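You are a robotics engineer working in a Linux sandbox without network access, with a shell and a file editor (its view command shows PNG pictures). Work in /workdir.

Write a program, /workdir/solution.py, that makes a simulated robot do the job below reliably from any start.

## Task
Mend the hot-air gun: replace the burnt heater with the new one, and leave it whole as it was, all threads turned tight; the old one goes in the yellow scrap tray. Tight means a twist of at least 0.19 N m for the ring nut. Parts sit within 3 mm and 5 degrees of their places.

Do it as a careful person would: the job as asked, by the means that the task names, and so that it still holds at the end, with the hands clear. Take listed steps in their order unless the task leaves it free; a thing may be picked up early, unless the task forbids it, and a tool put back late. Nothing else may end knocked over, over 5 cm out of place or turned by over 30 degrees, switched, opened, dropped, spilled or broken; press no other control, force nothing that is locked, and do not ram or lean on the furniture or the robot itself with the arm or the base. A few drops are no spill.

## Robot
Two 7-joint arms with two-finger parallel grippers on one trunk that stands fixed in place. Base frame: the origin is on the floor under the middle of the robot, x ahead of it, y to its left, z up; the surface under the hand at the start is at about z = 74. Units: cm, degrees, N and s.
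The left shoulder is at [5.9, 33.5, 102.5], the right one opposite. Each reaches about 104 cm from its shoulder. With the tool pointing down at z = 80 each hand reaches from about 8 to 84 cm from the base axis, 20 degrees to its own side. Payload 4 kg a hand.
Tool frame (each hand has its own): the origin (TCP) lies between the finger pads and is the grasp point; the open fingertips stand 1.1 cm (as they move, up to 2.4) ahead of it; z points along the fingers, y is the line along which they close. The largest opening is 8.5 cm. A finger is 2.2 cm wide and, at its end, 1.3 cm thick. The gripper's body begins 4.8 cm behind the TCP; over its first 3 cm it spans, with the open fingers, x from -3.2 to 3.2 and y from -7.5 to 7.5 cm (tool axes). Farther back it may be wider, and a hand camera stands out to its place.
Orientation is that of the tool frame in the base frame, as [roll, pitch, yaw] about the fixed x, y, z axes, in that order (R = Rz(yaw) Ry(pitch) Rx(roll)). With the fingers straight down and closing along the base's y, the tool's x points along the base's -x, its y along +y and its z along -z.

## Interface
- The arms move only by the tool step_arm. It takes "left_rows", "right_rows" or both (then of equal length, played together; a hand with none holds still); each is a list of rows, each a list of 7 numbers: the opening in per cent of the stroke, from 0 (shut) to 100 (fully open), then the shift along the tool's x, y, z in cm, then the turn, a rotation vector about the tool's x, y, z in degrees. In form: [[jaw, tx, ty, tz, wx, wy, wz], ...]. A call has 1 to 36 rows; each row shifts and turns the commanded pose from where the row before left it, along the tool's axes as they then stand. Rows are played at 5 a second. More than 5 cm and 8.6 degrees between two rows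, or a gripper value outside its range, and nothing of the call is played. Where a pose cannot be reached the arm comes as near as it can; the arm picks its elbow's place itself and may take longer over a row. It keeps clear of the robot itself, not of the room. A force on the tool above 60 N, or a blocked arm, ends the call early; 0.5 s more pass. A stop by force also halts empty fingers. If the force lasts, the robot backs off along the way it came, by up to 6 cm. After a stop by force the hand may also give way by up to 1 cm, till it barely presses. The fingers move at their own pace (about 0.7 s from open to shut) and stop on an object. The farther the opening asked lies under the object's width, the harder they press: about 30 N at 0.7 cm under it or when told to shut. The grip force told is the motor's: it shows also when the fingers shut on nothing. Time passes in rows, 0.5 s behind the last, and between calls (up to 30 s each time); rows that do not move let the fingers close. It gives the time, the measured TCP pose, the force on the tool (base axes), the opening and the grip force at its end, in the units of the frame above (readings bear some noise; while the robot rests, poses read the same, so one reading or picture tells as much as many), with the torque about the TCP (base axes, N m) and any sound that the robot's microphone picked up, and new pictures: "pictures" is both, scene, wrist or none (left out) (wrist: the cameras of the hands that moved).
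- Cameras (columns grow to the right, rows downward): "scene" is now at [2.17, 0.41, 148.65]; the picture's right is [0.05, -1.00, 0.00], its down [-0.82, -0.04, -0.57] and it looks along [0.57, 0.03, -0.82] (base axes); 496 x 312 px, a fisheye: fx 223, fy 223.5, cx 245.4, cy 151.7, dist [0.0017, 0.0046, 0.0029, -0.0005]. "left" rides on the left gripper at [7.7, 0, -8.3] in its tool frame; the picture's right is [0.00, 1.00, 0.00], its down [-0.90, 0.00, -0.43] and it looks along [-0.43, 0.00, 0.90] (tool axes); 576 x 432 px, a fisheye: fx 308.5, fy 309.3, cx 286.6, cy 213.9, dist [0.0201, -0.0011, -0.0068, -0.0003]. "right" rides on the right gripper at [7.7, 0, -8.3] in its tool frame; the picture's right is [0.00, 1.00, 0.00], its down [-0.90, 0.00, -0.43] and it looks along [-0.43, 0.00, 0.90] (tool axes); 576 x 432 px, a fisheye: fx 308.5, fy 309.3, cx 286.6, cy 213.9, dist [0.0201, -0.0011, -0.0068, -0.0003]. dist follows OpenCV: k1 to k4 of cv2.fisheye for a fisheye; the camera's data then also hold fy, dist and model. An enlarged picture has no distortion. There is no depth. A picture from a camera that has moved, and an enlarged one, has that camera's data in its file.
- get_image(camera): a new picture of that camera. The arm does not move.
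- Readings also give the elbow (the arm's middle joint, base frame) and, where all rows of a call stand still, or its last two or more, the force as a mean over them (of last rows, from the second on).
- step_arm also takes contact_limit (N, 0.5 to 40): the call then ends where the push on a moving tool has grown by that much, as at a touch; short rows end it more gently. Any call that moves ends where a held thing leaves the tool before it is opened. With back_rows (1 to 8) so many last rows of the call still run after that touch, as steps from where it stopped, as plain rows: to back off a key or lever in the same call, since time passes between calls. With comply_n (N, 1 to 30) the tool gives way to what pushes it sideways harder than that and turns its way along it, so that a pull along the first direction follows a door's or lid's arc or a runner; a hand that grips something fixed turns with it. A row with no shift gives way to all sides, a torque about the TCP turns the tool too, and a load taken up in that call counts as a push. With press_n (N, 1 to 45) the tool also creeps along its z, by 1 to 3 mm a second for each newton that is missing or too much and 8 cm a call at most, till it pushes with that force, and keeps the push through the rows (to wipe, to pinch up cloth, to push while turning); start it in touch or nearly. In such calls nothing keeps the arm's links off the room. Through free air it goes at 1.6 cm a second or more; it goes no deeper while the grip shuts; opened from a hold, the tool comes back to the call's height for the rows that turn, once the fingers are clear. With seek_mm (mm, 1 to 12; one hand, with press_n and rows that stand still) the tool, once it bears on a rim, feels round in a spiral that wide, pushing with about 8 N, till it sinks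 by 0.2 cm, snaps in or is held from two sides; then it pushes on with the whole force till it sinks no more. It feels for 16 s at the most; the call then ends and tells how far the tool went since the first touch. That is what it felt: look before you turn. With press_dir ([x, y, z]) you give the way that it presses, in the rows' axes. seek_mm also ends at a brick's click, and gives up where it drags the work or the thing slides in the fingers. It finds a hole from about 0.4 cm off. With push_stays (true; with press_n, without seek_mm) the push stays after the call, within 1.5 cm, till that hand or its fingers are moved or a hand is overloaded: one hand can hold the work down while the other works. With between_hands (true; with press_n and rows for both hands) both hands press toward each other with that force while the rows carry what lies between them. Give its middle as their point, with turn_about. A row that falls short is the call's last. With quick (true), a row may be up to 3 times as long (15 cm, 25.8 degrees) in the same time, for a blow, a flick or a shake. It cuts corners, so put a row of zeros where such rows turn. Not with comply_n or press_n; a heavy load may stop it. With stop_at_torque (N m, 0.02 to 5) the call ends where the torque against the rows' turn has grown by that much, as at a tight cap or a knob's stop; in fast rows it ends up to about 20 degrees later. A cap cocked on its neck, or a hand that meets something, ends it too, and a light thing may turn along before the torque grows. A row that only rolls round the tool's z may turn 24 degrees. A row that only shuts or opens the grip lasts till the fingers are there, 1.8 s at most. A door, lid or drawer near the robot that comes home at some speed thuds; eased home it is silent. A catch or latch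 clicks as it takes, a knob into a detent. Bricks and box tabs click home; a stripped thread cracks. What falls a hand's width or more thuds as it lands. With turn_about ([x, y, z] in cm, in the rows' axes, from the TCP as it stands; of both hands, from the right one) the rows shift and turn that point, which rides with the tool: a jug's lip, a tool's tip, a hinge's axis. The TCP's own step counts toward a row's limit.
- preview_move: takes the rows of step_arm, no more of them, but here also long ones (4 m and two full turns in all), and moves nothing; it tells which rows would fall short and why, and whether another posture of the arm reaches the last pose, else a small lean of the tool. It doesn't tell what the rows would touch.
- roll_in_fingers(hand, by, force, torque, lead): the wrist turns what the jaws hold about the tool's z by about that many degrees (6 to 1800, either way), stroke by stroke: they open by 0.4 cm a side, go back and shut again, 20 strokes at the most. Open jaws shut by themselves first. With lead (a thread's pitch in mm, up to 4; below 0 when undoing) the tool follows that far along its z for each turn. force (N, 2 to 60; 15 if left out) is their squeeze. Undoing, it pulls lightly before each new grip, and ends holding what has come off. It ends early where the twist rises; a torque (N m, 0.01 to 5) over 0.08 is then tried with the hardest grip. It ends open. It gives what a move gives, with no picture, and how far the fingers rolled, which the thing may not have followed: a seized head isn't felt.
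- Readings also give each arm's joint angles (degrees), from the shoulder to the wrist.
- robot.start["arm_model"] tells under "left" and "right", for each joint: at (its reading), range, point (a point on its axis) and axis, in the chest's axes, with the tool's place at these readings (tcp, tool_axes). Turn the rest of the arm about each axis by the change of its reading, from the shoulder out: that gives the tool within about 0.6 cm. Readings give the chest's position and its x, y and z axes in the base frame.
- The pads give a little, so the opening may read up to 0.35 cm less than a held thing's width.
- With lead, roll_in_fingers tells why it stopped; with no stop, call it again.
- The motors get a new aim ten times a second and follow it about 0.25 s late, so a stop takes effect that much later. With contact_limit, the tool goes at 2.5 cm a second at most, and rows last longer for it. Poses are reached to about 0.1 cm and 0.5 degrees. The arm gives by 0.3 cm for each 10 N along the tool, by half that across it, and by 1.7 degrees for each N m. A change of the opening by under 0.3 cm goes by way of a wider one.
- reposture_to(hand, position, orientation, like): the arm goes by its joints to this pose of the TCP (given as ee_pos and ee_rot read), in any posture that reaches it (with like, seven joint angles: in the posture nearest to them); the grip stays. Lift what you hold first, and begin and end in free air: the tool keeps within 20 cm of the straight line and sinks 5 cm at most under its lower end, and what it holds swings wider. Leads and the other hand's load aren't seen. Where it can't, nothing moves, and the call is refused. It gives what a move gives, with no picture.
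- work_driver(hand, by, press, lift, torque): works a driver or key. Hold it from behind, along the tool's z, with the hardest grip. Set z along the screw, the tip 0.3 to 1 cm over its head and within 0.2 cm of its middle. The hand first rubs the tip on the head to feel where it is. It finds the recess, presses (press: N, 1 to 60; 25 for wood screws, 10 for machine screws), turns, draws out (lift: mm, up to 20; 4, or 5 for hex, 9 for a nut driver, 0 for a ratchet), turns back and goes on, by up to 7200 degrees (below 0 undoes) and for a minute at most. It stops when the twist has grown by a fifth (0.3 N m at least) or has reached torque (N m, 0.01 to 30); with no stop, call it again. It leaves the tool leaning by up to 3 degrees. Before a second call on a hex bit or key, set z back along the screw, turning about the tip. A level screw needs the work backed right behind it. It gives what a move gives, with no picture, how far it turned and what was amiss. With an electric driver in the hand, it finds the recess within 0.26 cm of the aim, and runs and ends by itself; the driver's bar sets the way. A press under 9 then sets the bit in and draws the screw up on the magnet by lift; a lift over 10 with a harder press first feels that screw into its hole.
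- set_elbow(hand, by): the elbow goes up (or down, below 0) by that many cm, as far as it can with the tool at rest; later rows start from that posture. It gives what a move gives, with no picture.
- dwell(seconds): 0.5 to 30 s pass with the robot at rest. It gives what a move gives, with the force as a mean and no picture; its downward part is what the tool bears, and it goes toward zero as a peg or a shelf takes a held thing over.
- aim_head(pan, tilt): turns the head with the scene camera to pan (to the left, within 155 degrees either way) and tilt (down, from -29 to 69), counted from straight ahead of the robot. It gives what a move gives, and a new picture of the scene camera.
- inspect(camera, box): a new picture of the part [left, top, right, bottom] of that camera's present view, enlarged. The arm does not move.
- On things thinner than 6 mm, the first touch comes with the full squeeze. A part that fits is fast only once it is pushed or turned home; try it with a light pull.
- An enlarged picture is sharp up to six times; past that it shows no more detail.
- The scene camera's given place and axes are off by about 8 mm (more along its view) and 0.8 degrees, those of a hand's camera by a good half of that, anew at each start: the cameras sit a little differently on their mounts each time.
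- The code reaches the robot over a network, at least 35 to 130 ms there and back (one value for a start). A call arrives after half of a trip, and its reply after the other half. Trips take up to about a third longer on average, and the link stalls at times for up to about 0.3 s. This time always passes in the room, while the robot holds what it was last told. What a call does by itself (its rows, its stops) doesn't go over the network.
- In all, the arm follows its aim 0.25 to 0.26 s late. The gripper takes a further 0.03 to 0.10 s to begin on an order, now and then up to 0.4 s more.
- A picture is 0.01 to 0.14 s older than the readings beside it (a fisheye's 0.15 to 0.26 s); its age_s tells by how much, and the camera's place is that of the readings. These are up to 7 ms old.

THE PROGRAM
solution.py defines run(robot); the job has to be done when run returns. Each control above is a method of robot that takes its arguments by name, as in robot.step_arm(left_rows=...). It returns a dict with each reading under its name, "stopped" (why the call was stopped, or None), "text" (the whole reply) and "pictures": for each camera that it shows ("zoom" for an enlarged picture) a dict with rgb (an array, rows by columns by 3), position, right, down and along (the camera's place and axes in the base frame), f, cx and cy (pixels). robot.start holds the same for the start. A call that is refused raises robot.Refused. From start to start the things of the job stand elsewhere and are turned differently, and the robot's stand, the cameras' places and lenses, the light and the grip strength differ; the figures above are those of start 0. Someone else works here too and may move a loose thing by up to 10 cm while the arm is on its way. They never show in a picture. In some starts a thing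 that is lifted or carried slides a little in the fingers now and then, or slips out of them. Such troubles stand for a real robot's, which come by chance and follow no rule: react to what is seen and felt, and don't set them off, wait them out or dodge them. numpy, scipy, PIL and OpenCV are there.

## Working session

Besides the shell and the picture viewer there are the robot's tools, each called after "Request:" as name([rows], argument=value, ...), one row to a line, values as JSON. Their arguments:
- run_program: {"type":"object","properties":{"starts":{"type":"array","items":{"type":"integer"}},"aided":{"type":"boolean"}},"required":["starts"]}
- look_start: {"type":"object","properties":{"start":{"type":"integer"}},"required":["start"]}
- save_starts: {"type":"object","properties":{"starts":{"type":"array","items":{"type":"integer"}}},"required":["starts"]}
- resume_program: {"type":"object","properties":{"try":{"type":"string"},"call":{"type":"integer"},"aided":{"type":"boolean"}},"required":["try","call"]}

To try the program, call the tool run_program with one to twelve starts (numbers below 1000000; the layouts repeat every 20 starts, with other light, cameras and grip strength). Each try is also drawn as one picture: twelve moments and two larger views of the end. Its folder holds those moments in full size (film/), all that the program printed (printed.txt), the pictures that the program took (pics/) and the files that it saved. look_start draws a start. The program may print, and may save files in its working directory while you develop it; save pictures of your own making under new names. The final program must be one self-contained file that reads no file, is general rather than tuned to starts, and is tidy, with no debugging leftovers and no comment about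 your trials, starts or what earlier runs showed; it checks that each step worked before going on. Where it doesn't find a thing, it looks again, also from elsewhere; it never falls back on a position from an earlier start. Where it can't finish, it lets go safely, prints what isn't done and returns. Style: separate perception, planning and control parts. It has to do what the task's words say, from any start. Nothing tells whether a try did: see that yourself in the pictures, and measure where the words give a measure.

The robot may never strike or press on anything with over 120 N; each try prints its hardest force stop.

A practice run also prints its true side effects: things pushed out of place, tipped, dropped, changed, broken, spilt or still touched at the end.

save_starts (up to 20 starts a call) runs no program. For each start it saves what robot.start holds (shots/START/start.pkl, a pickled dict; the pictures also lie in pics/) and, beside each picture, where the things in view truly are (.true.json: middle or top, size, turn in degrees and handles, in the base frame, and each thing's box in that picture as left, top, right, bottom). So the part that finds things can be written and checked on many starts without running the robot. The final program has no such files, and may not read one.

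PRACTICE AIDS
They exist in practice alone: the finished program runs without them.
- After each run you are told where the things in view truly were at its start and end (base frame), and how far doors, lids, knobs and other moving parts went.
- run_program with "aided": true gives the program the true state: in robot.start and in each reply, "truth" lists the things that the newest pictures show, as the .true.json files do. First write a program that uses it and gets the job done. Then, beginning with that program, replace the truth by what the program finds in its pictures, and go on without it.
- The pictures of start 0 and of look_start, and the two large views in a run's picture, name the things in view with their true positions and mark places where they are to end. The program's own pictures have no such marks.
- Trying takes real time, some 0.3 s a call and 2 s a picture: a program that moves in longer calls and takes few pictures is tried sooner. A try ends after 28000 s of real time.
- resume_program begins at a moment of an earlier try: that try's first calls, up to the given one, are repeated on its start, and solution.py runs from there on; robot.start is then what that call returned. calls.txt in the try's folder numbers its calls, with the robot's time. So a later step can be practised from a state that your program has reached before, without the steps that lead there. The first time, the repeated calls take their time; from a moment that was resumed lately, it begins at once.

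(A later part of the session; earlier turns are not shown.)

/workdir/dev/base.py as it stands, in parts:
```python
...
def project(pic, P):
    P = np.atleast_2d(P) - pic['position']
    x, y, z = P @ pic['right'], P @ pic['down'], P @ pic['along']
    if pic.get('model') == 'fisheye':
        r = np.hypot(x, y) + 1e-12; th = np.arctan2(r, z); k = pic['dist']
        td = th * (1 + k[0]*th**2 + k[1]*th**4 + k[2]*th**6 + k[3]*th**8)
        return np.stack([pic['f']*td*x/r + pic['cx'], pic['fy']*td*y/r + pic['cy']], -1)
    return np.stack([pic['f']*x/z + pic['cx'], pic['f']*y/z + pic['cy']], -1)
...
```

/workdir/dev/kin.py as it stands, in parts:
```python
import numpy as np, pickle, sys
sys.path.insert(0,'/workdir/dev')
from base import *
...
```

View /workdir/m.png

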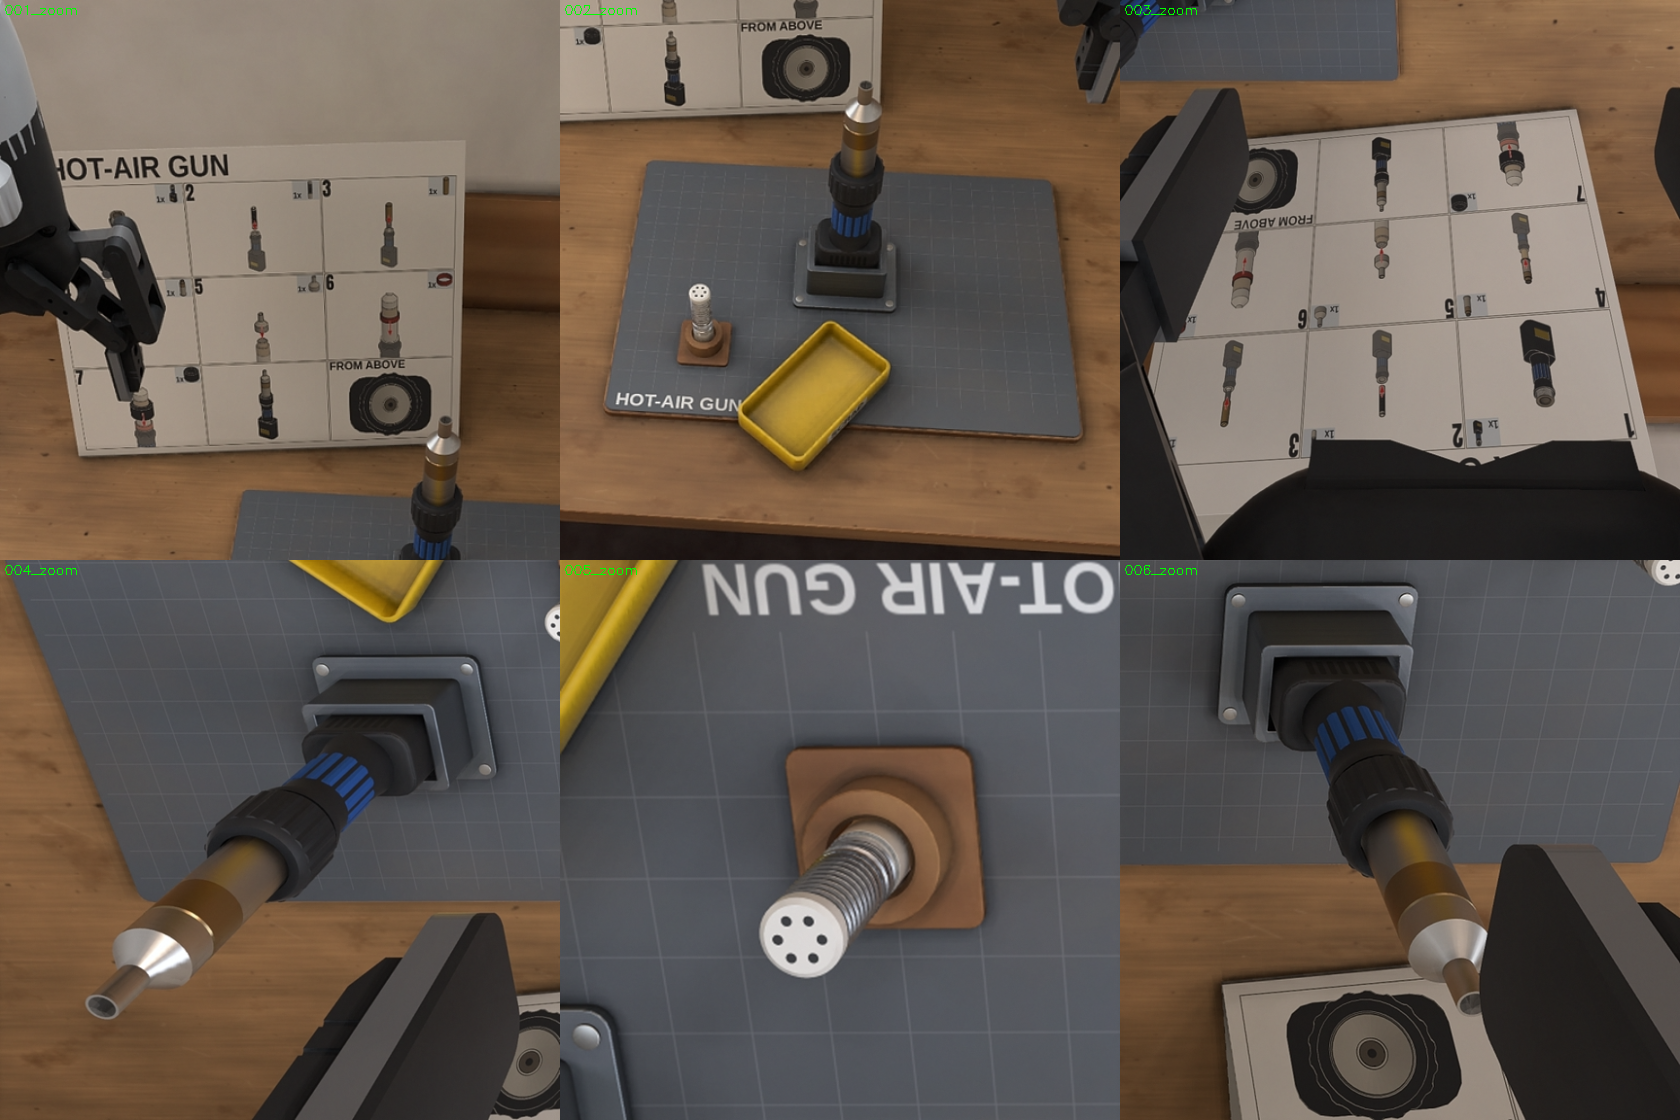

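```bash
cd /workdir; cat dev/show.sh; for s in 1 3 4; do echo == $s; python3 -c "
import json
d=json.load(open('shots/$s/pics/000_scene.true.json'))
print([(t['name'],t['centre']) for t in (d if isinstance(d,list) else d.get('things',d)) if t['name'] in ('ring nut',)])"; grep -E "^\[" runs/012_start$s/printed.txt | sed -E 's/ left p=/ /; s/rot=\[[^]]*\]//; s/F=\[[^]]*\] T=\[[^]]*\]//; s/grip=[0-9.]*//' | awk 'NR<=22 || NR%6==0' | cut -c1-150; done
```

```text
#!/bin/bash
# compact log view
sed -e 's/ left p=/ p=/' -e 's/stop=None//' -e 's/stop=stopped in row/STOP/' -e 's/(left hand): the//' -e 's/, /,/g' "$1" | grep -v '^ *\[.stopped' | cut -c1-${2:-170}
== 1
[('ring nut', [48.3, -2.5, 89.0])]
[3.0]  [45.23, 17.46, 108.02]   open=8.52  q=[-16, 14, -30, 89, -12, 74, 79] stop=None
[6.9] at nut [48.25, -2.56, 88.92]   open=5.63  q=[-33, 93, -83, 121, -52, -19, 146] stop=None
[12.1] un [48.3, -2.49, 88.98]   open=4.2  q=[-32, 85, -76, 121, -28, -12, 118] stop=None
[32.7] un [48.23, -2.48, 89.03]   open=4.27  q=[-32, 85, -76, 121, -24, -11, 114] stop=None
[53.1] un [48.27, -2.5, 88.98]   open=4.25  q=[-32, 85, -76, 121, -25, -12, 115] stop=None
[73.7] un [48.33, -2.52, 89.0]   open=4.14  q=[-32, 85, -75, 121, -24, -11, 113] stop=None
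[94.2] un [48.31, -2.52, 88.99]   open=4.18  q=[-32, 84, -75, 120, -25, -11, 114] stop=None
[114.8] un [48.27, -2.53, 89.01]   open=4.25  q=[-32, 85, -76, 121, -26, -11, 115] stop=None
[129.3] grip [48.3, -2.51, 92.99]   open=2.64  q=[-29, 72, -69, 104, -17, 24, 104] stop=None
[131.1] lifted [48.25, -2.54, 101.46]   open=2.64  q=[-30, 62, -73, 101, -20, 30, 96] stop=None
[134.7] carried [57.83, 4.44, 80.9]   open=2.64  q=[-29, 86, -60, 81, -9, 42, 110] stop=None
[136.3] down [57.86, 4.48, 79.34]   open=2.64  q=[-29, 87, -60, 81, -9, 42, 111] stop=stopped in row 5 (left hand): the force on the tool changed by a
[144.5] grip [48.33, -2.54, 92.96]   open=2.12  q=[-29, 72, -69, 104, -16, 24, 103] stop=None
[146.1] lifted [48.33, -2.52, 100.18]   open=2.12  q=[-30, 63, -72, 102, -20, 29, 98] stop=None
[150.1] carried [56.31, 14.05, 80.79]   open=2.12  q=[-40, 85, -59, 83, -6, 50, 112] stop=None
[151.7] down [56.24, 14.02, 79.25]   open=2.12  q=[-39, 86, -58, 82, -6, 50, 113] stop=stopped in row 5 (left hand): the force on the tool changed by 
[159.8] grip [48.36, -2.51, 92.83]   open=1.65  q=[-29, 72, -69, 103, -16, 24, 103] stop=None
[163.7] over tray [41.83, -13.82, 100.84]   open=1.65  q=[43, 41, -18, 54, 10, 84, 32] stop=None
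[167.6] low [41.67, -14.15, 98.94]   open=1.65  q=[29, 68, -100, 53, 77, 110, 3] stop=None
[169.3] touch [41.65, -14.16, 98.94]   open=1.65  q=[29, 68, -100, 53, 77, 110, 3] stop=None
[174.7]  [40.75, 16.09, 98.45]   open=5.07  q=[-48, 113, -130, 115, 59, 73, 28] stop=None
[176.2]  [40.78, 16.05, 83.63]   open=5.07  q=[-61, 113, -94, 113, 55, 56, 57] stop=None
[178.9] grip [40.21, 9.56, 81.31]   open=1.62  q=[-54, 109, -84, 116, 57, 40, 56] stop=None
[210.8] grip [57.83, 4.57, 79.44]   open=2.61  q=[-33, 110, -95, 80, 47, 52, 71] stop=None
[251.3] tight 3 [48.28, -2.45, 89.48]   open=4.16  q=[-14, 85, -72, 65, 5, 74, 98] stop=None
[292.8] tight 9 [48.36, -2.41, 89.43]   open=4.24  q=[-14, 85, -74, 66, 7, 74, 97] stop=None
[331.8] tight 15 [48.34, -2.45, 89.45]   open=4.24  q=[-14, 85, -74, 65, 7, 74, 98] stop=None
== 3
[('ring nut', [53.3, 2.5, 89.0])]
[3.0]  [50.23, 22.57, 107.89]   open=8.53  q=[15, 18, 22, 82, -27, 83, 99] stop=None
[6.7] at nut [53.27, 2.53, 88.96]   open=5.64  q=[3, 49, 0, 114, -99, 66, 162] stop=None
[10.9] un [53.29, 2.48, 88.92]   open=4.18  q=[2, 49, 0, 114, -99, 66, 163] stop=None
[28.9] un [53.31, 2.48, 88.92]   open=4.25  q=[-1, 50, -6, 114, -98, 62, 164] stop=None
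[46.7] un [53.28, 2.49, 89.03]   open=4.24  q=[-8, 51, -15, 113, -96, 55, 165] stop=None
[66.0] un [53.32, 2.46, 88.92]   open=4.2  q=[-20, 57, -35, 113, -91, 39, 166] stop=None
[85.2] un [53.29, 2.48, 88.98]   open=4.09  q=[-29, 65, -51, 112, -84, 24, 165] stop=None
[105.1] un [53.24, 2.44, 88.9]   open=4.21  q=[-32, 68, -55, 112, -81, 19, 164] stop=None
[119.3] grip [53.26, 2.46, 92.97]   open=2.64  q=[-22, 58, -41, 95, -49, 49, 130] stop=None
[121.1] lifted [53.32, 2.5, 101.42]   open=2.64  q=[-23, 49, -43, 92, -49, 55, 120] stop=None
[124.7] carried [62.86, 9.5, 80.81]   open=2.64  q=[-21, 77, -34, 68, -38, 63, 128] stop=None
[126.4] down [62.79, 9.46, 79.32]   open=2.64  q=[-21, 79, -34, 68, -38, 62, 128] stop=stopped in row 5 (left hand): the force on the tool changed by 
[134.8] grip [53.22, 2.5, 93.04]   open=2.13  q=[-23, 59, -42, 95, -48, 49, 129] stop=None
[136.4] lifted [53.28, 2.46, 100.26]   open=2.13  q=[-23, 50, -43, 93, -49, 54, 121] stop=None
[140.5] carried [61.28, 19.04, 80.73]   open=2.13  q=[-29, 77, -32, 68, -34, 70, 129] stop=None
[142.2] down [61.27, 19.03, 79.32]   open=2.13  q=[-29, 78, -32, 67, -34, 70, 130] stop=stopped in row 5 (left hand): the force on the tool changed by
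[151.0] grip [53.3, 2.4, 92.73]   open=1.62  q=[-23, 60, -43, 94, -47, 48, 128] stop=None
[155.0] over tray [46.61, -9.09, 100.92]   open=1.62  q=[42, 40, -6, 54, 3, 85, 42] stop=None
[155.8] low [46.6, -9.06, 100.85]   open=1.62  q=[42, 40, -6, 54, 3, 85, 42] stop=None
[157.5] touch [46.6, -9.06, 100.86]   open=1.62  q=[42, 40, -6, 54, 3, 85, 42] stop=None
[163.9]  [45.98, 21.08, 98.53]   open=5.07  q=[-46, 47, -38, 102, -41, 70, 133] stop=None
[165.5]  [46.02, 21.06, 83.68]   open=5.07  q=[-43, 65, -32, 101, -37, 59, 145] stop=None
[168.1] grip [45.38, 14.51, 81.37]   open=1.65  q=[-38, 69, -36, 106, -41, 48, 148] stop=None
[200.6] grip [62.76, 9.43, 79.47]   open=2.64  q=[-21, 79, -34, 68, -38, 62, 128] stop=None
[236.7] tight 3 [53.33, 2.47, 89.53]   open=4.16  q=[-5, 73, -32, 53, -30, 92, 121] stop=None
[274.4] tight 9 [53.37, 2.5, 89.57]   open=4.15  q=[-5, 73, -33, 52, -29, 92, 121] stop=None
[312.8] tight 15 [53.38, 2.49, 89.5]   open=4.24  q=[-5, 73, -32, 52, -30, 92, 121] stop=None
[349.3] tight 21 [53.32, 2.54, 89.52]   open=4.23  q=[-27, 62, -46, 107, -68, 32, 149] stop=stopped in row 2 (left hand): the torque grew by the amoun
== 4
[('ring nut', [63.3, -2.5, 89.0])]
[3.1]  [60.39, 17.41, 107.91]   open=8.48  q=[13, 33, 16, 57, -29, 90, 90] stop=None
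[7.0] at nut [63.24, -2.6, 88.83]   open=5.65  q=[5, 52, -9, 104, -117, 51, 162] stop=None
[11.8] un [63.26, -2.45, 88.87]   open=4.23  q=[5, 52, -8, 104, -116, 52, 162] stop=None
[31.4] un [63.24, -2.49, 88.95]   open=4.18  q=[8, 52, -4, 104, -117, 55, 160] stop=None
[51.7] un [63.24, -2.52, 88.98]   open=4.2  q=[9, 52, -3, 105, -118, 55, 160] stop=None
[70.9] un [63.28, -2.59, 88.88]   open=4.22  q=[8, 52, -5, 104, -117, 54, 161] stop=None
[90.8] un [63.26, -2.61, 88.98]   open=4.22  q=[9, 52, -4, 105, -118, 54, 160] stop=None
[110.9] un [63.22, -2.51, 89.0]   open=4.21  q=[9, 52, -3, 105, -117, 55, 160] stop=None
[125.2] grip [63.46, -2.33, 92.95]   open=2.67  q=[7, 59, 3, 70, -77, 78, 128] stop=None
[127.0] lifted [63.3, -2.58, 101.44]   open=2.67  q=[7, 52, 3, 68, -75, 80, 119] stop=None
[130.5] carried [72.81, 4.5, 81.08]   open=2.67  q=[0, 83, 4, 35, -73, 86, 119] stop=None
[132.3] down [72.78, 4.57, 79.41]   open=2.67  q=[0, 85, 4, 33, -73, 86, 119] stop=stopped in row 6 (left hand): the force on the tool changed by as m
[140.7] grip [63.44, -2.56, 92.96]   open=2.1  q=[6, 59, 1, 70, -75, 77, 128] stop=None
[142.3] lifted [63.3, -2.55, 100.22]   open=2.1  q=[7, 53, 2, 69, -74, 79, 120] stop=None
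[146.3] carried [71.32, 14.06, 80.8]   open=2.1  q=[-7, 82, 5, 38, -70, 92, 124] stop=None
[148.1] down [71.24, 14.11, 79.26]   open=2.1  q=[-7, 84, 4, 37, -70, 92, 125] stop=stopped in row 6 (left hand): the force on the tool changed by as 
[157.9] grip [63.55, -2.54, 92.68]   open=1.63  q=[6, 60, 0, 70, -75, 76, 128] stop=None
[162.1] over tray [56.83, -13.19, 100.52]   open=1.63  q=[41, 65, 30, 2, -33, 110, 49] stop=None
[164.7] low [55.81, -14.45, 93.16]   open=1.63  q=[45, 71, 46, 1, -43, 109, 47] stop=None
[166.8] touch [55.49, -14.78, 90.84]   open=1.63  q=[47, 73, 55, 1, -50, 109, 46] stop=None
[174.7]  [55.95, 16.03, 98.48]   open=5.12  q=[3, 49, 28, 87, -76, 103, 142] stop=None
[177.1]  [55.92, 16.12, 83.95]   open=5.12  q=[-1, 64, 20, 86, -76, 95, 155] stop=None
[179.6] grip [55.24, 9.77, 81.21]   open=1.63  q=[5, 66, 19, 89, -82, 90, 156] stop=None
[211.3] grip [72.56, 4.72, 79.44]   open=2.63  q=[3, 85, 14, 35, -83, 89, 121] stop=None
```

```bash
cd /workdir; python3 -c "
import pickle
st=pickle.load(open('shots/0/start.pkl','rb'))
print(st.keys()); m=st['arm_model']['left']
for k,v in m.items(): print(k,v)
print({k:(v if k!='rgb' else v.shape) for k,v in st['pictures']['left'].items()})
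print(st['text'][-900:])
"; tail -30 runs/012_start1/printed.txt | cut -c1-220; grep -n "preview" dev/e*.py | head -5
```

```text
dict_keys(['stopped', 'text', 't', 'left_ee_pos', 'left_ee_rot', 'left_force', 'left_torque', 'left_opening', 'left_finger_force', 'left_joint angles', 'left_elbow', 'right_ee_pos', 'right_ee_rot', 'right_force', 'right_torque', 'right_opening', 'right_finger_force', 'right_joint angles', 'right_elbow', 'chest position', 'chest axes', 'head pan, tilt', 'pictures', 'arm_model'])
at [-8.86, 9.21, -32.94, 82.12, 4.99, 90.14, 156.27]
range [[-175.0, 175.0], [-126.0, 126.0], [-175.0, 175.0], [2.0, 145.0], [-175.0, 175.0], [-117.0, 117.0], [-175.0, 175.0]]
point [[6.0, 33.0, -12.84], [5.92, 33.53, 0.0], [9.15, 34.68, 20.77], [12.22, 34.62, 41.59], [31.04, 25.65, 41.69], [40.73, 21.37, 41.72], [40.72, 21.35, 24.97]]
axis [[0.0, 0.0, -1.0], [-0.1539, 0.9881, 0.0], [0.1581, 0.0246, 0.9871], [0.4011, 0.9119, -0.087], [0.9154, -0.4024, 0.0024], [0.4024, 0.9154, 0.0], [0.0, 0.0, -1.0]]
slides [False, False, False, False, False, False, False]
tcp [40.72, 21.35, 10.77]
tool_axes [[-1.0, -0.0001, 0.0], [-0.0001, 1.0, 0.0], [0.0, 0.0, -1.0]]
{'position': array([ 32.99,  21.4 , 121.62]), 'right': array([ 4.e-04,  1.e+00, -3.e-04]), 'down': array([ 9.027e-01, -3.000e-04,  4.303e-01]), 'along': array([ 4.303e-01, -4.000e-04, -9.027e-01]), 'f': 308.5, 'cx': 286.6, 'cy': 213.9, 'fy': 309.3, 'dist': array([ 0.0201, -0.0011, -0.0068, -0.0003]), 'model': 'fisheye', 'age_s': 0.24, 'rgb': (432, 576, 3)}
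t: 0.0
left_ee_pos: [40.71, 21.35, 113.25]
left_ee_rot: [-180.0, 0.0, 180.0]
left_force: [0.2, -0.1, 0.2]
left_torque: [-0.01, 0.0, -0.04]
left_opening: 8.52
left_finger_force: 0.0
left_joint angles: [-8.9, 9.2, -32.9, 82.1, 5.0, 90.1, 156.3]
left_elbow: [11.9, 34.7, 144.16]
right_ee_pos: [34.13, -15.8, 118.93]
right_ee_rot: [179.9, 0.1, 180.0]
right_force: [-0.2, -0.7, -0.6]
right_torque: [-0.02, 0.0, -0.01]
right_opening: 8.52
right_finger_force: 0.1
right_joint angles: [36.0, 2.5, 5.2, 77.7, -0.3, 99.7, 149.1]
right_elbow: [8.04, -32.32, 144.49]
chest position: [-0.0, -0.0, 102.48]
chest axes: [[1.0, 0.0, 0.0], [0.0, 1.0, 0.0], [0.0, 0.0, 1.0]]
head pan, tilt: [3.0, 55.3]
      T steel barrel [48.2, -2.6, 92.4] [3.2, 3.2, 7.7] yaw -88.0 tilt 0 [88.6, 96.3]
      T ring nut [48.3, -2.5, 89.6] [4.3, 4.3, 2.7] yaw -2.0 tilt 0 [88.2, 90.9]
      T hot-air gun handle [48.3, -2.5, 82.0] [5.6, 3.9, 13.2] yaw -89.0 tilt 0 [75.4, 88.6]
real 648.5077860355377
[230.7] tight 0 left p=[48.34, -2.43, 89.46] rot=[-179.3, -70.0, -128.4] F=[2.4, 0.8, -0.2] T=[0.04, -0.12, 0.02] open=4.13 grip=29.3 q=[-15, 92, -86, 65, 20, 76, 89] stop=None
[238.0] tight 1 left p=[48.3, -2.48, 89.5] rot=[179.8, -70.2, -127.6] F=[0.2, 0.0, -0.7] T=[0.03, 0.0, 0.0] open=4.24 grip=33.4 q=[-13, 85, -72, 65, 5, 74, 99] stop=None
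[244.6] tight 2 left p=[48.3, -2.43, 89.5] rot=[179.7, -70.0, -127.7] F=[1.3, 0.5, 0.6] T=[0.02, -0.04, 0.03] open=4.24 grip=42.1 q=[-13, 85, -73, 65, 6, 74, 98] stop=None
[251.3] tight 3 left p=[48.28, -2.45, 89.48] rot=[-180.0, -69.9, -127.8] F=[1.2, 0.5, -0.5] T=[0.04, 0.05, 0.03] open=4.16 grip=33.2 q=[-14, 85, -72, 65, 5, 74, 98] stop=None
[258.1] tight 4 left p=[48.29, -2.48, 89.48] rot=[179.7, -69.9, -127.6] F=[-0.1, -0.8, 0.3] T=[0.01, 0.0, 0.02] open=4.17 grip=34.0 q=[-13, 85, -73, 65, 6, 74, 98] stop=None
[265.0] tight 5 left p=[48.28, -2.43, 89.48] rot=[-179.7, -69.7, -128.0] F=[1.6, 0.7, 0.5] T=[0.06, -0.05, 0.06] open=4.24 grip=41.6 q=[-14, 85, -73, 66, 6, 74, 98] stop=None
[271.2] tight 6 left p=[48.3, -2.44, 89.47] rot=[179.5, -69.9, -127.5] F=[-0.8, 0.4, -0.2] T=[0.06, 0.06, 0.01] open=4.22 grip=33.7 q=[-14, 85, -74, 65, 7, 74, 97] stop=None
[278.0] tight 7 left p=[48.31, -2.5, 89.46] rot=[-179.8, -69.6, -128.1] F=[1.1, 1.6, -1.2] T=[0.16, -0.12, 0.02] open=4.16 grip=33.4 q=[-13, 85, -73, 65, 6, 74, 98] stop=None
[286.1] tight 8 left p=[48.29, -2.48, 89.54] rot=[-179.7, -70.1, -128.1] F=[0.3, 0.0, 0.7] T=[0.01, 0.02, 0.02] open=4.24 grip=41.8 q=[-14, 85, -74, 65, 7, 74, 97] stop=None
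[292.8] tight 9 left p=[48.36, -2.41, 89.43] rot=[-179.8, -70.0, -127.9] F=[0.8, -0.6, 0.5] T=[-0.15, -0.09, 0.04] open=4.24 grip=33.7 q=[-14, 85, -74, 66, 7, 74, 97] stop=None
[299.4] tight 10 left p=[48.32, -2.4, 89.51] rot=[-179.9, -70.0, -127.7] F=[1.0, 0.9, 0.2] T=[0.06, -0.11, 0.08] open=4.14 grip=26.2 q=[-14, 85, -74, 66, 7, 74, 97] stop=None
[305.7] tight 11 left p=[48.36, -2.48, 89.47] rot=[-179.6, -69.8, -128.4] F=[0.7, -0.8, -0.5] T=[0.0, -0.06, 0.01] open=4.25 grip=42.0 q=[-13, 85, -73, 65, 6, 74, 98] stop=None
[312.0] tight 12 left p=[48.27, -2.45, 89.5] rot=[-180.0, -69.8, -127.9] F=[0.1, -0.2, -0.2] T=[0.08, 0.07, 0.06] open=4.25 grip=41.7 q=[-14, 85, -74, 65, 7, 74, 97] stop=None
[318.4] tight 13 left p=[48.3, -2.43, 89.5] rot=[179.8, -69.9, -127.7] F=[0.8, 0.2, 0.2] T=[0.1, 0.11, 0.03] open=4.17 grip=32.7 q=[-14, 85, -73, 65, 6, 74, 98] stop=None
[324.6] tight 14 left p=[48.34, -2.44, 89.48] rot=[179.8, -70.0, -127.7] F=[0.9, -0.2, 0.0] T=[0.15, -0.07, -0.01] open=4.21 grip=33.9 q=[-14, 85, -74, 65, 7, 74, 97] stop=None
[331.8] tight 15 left p=[48.34, -2.45, 89.45] rot=[-179.9, -69.9, -128.1] F=[1.2, 0.4, 0.0] T=[0.05, -0.02, 0.03] open=4.24 grip=42.1 q=[-14, 85, -74, 65, 7, 74, 98] stop=None
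[338.1] tight 16 left p=[48.3, -2.47, 89.46] rot=[-179.7, -69.7, -128.2] F=[1.1, -0.3, -0.8] T=[0.0, -0.05, 0.03] open=4.2 grip=33.4 q=[-13, 85, -73, 65, 6, 74, 98] stop=None
[344.1] tight 17 left p=[48.31, -2.45, 89.5] rot=[-179.6, -70.0, -128.0] F=[0.8, 0.1, -0.4] T=[0.05, -0.03, 0.03] open=4.16 grip=33.9 q=[-14, 85, -74, 66, 7, 74, 98] stop=None
[352.3] tight 18 left p=[48.33, -2.46, 89.51] rot=[-179.0, -69.7, -128.8] F=[0.2, 0.3, 0.2] T=[-0.01, -0.02, 0.04] open=4.24 grip=41.6 q=[-14, 85, -73, 66, 6, 74, 98] stop=None
[359.6] tight 19 left p=[48.3, -2.47, 89.59] rot=[-178.9, -69.8, -128.9] F=[0.5, 0.7, 2.6] T=[0.06, -0.07, 0.03] open=4.24 grip=37.4 q=[-14, 85, -74, 66, 7, 74, 97] stop=None
[367.1] tight 20 left p=[48.37, -2.45, 89.53] rot=[-179.2, -70.0, -128.2] F=[-1.1, -0.4, 0.1] T=[-0.06, -0.04, 0.02] open=4.17 grip=33.9 q=[-14, 85, -74, 66, 6, 74, 98] stop=stopped in row 6 (left hand): the torque grew 
       ['stopped in row 6 (left hand): the torque grew by the amount asked; the commanded pose is now the measured one']
      T steel barrel [48.3, -2.5, 92.5] [3.2, 3.2, 7.7] yaw -91.0 tilt 0 [88.6, 96.3]
      T ring nut [48.3, -2.5, 89.0] [4.3, 4.3, 2.7] yaw 9.0 tilt 0 [87.6, 90.4]
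      T hot-air gun handle [48.3, -2.5, 82.0] [5.6, 3.9, 13.2] yaw -92.0 tilt 0 [75.4, 88.6]
real 971.3548846244812
dev/e3.py:11:        print(robot.preview_move(left_rows=[[70., 0, 0, 0, *[float(v) for v in up * d / 13]]] * 13)['text'])
```

```bash
cd /workdir; cat > dev/io.py <<'E'
E
rm dev/io.py; cat > dev/data.py <<'E'
import json, cv2, numpy as np, glob, os
def load(path):
    path = path.replace('.png', '')
    d = json.load(open(path + '.json'))
    d = {k: (np.array(v) if isinstance(v, list) else v) for k, v in d.items()}
    d['rgb'] = cv2.imread(path + '.png')[..., ::-1].copy()
    return d
def things(start):
    out = {}
    for f in glob.glob(f'/workdir/shots/{start%20}/pics/*.true.json'):
        d = json.load(open(f))
        for t in (d if isinstance(d, list) else d.get('things', d)): out[t['name']] = t
    return out
E
cat > /tmp/rect.py <<'E'
import sys; sys.path.insert(0,'/workdir/dev')
from base import *; from data import *
def rect(f, A, z0, z1, s=70, w=3):
    pic=load(f); A=np.array([*A,0.]); d=pic['position']-A; d[2]=0; d/=np.linalg.norm(d); e=np.cross([0,0,1],d)
    hh,rr=np.meshgrid(np.arange(z1,z0,-1/s),np.arange(-w,w,1/s),indexing='ij')
    P=A+rr[...,None]*e+hh[...,None]*np.array([0,0,1.])
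    uv=project(pic,P.reshape(-1,3)).reshape(*hh.shape,2).astype(np.float32)
    im=cv2.remap(pic['rgb'][...,::-1],uv[...,0],uv[...,1],cv2.INTER_CUBIC)
    im=(255*(im/255.)**0.7).astype(np.uint8)
    for z in np.arange(np.ceil(z0),z1,0.5):
        y=int((z1-z)*s); cv2.line(im,(0,y),(25,y),(0,255,0),1); cv2.line(im,(im.shape[1]-25,y),(im.shape[1],y),(0,255,0),1)
        if z==int(z): cv2.putText(im,str(int(z)),(26,y+4),0,0.4,(0,255,0),1)
    for r in np.arange(-w,w,0.5):
        x=int((r+w)*s); cv2.line(im,(x,0),(x,15),(0,255,0),1)
    return im
G=(53.3,-2.5)
ims=[rect('/workdir/runs/013_start0/pics/020_zoom',G,84,100)]
for f in sys.argv[1:]: ims.append(rect('/workdir/runs/'+f,G,84,100))
cv2.imwrite('/workdir/m.png',np.hstack(ims))
E
python3 /tmp/rect.py 005_start0/pics/012_zoom 008_start0/pics/136_zoom 009_start0/pics/157_zoom
```

```text
(no output)
```

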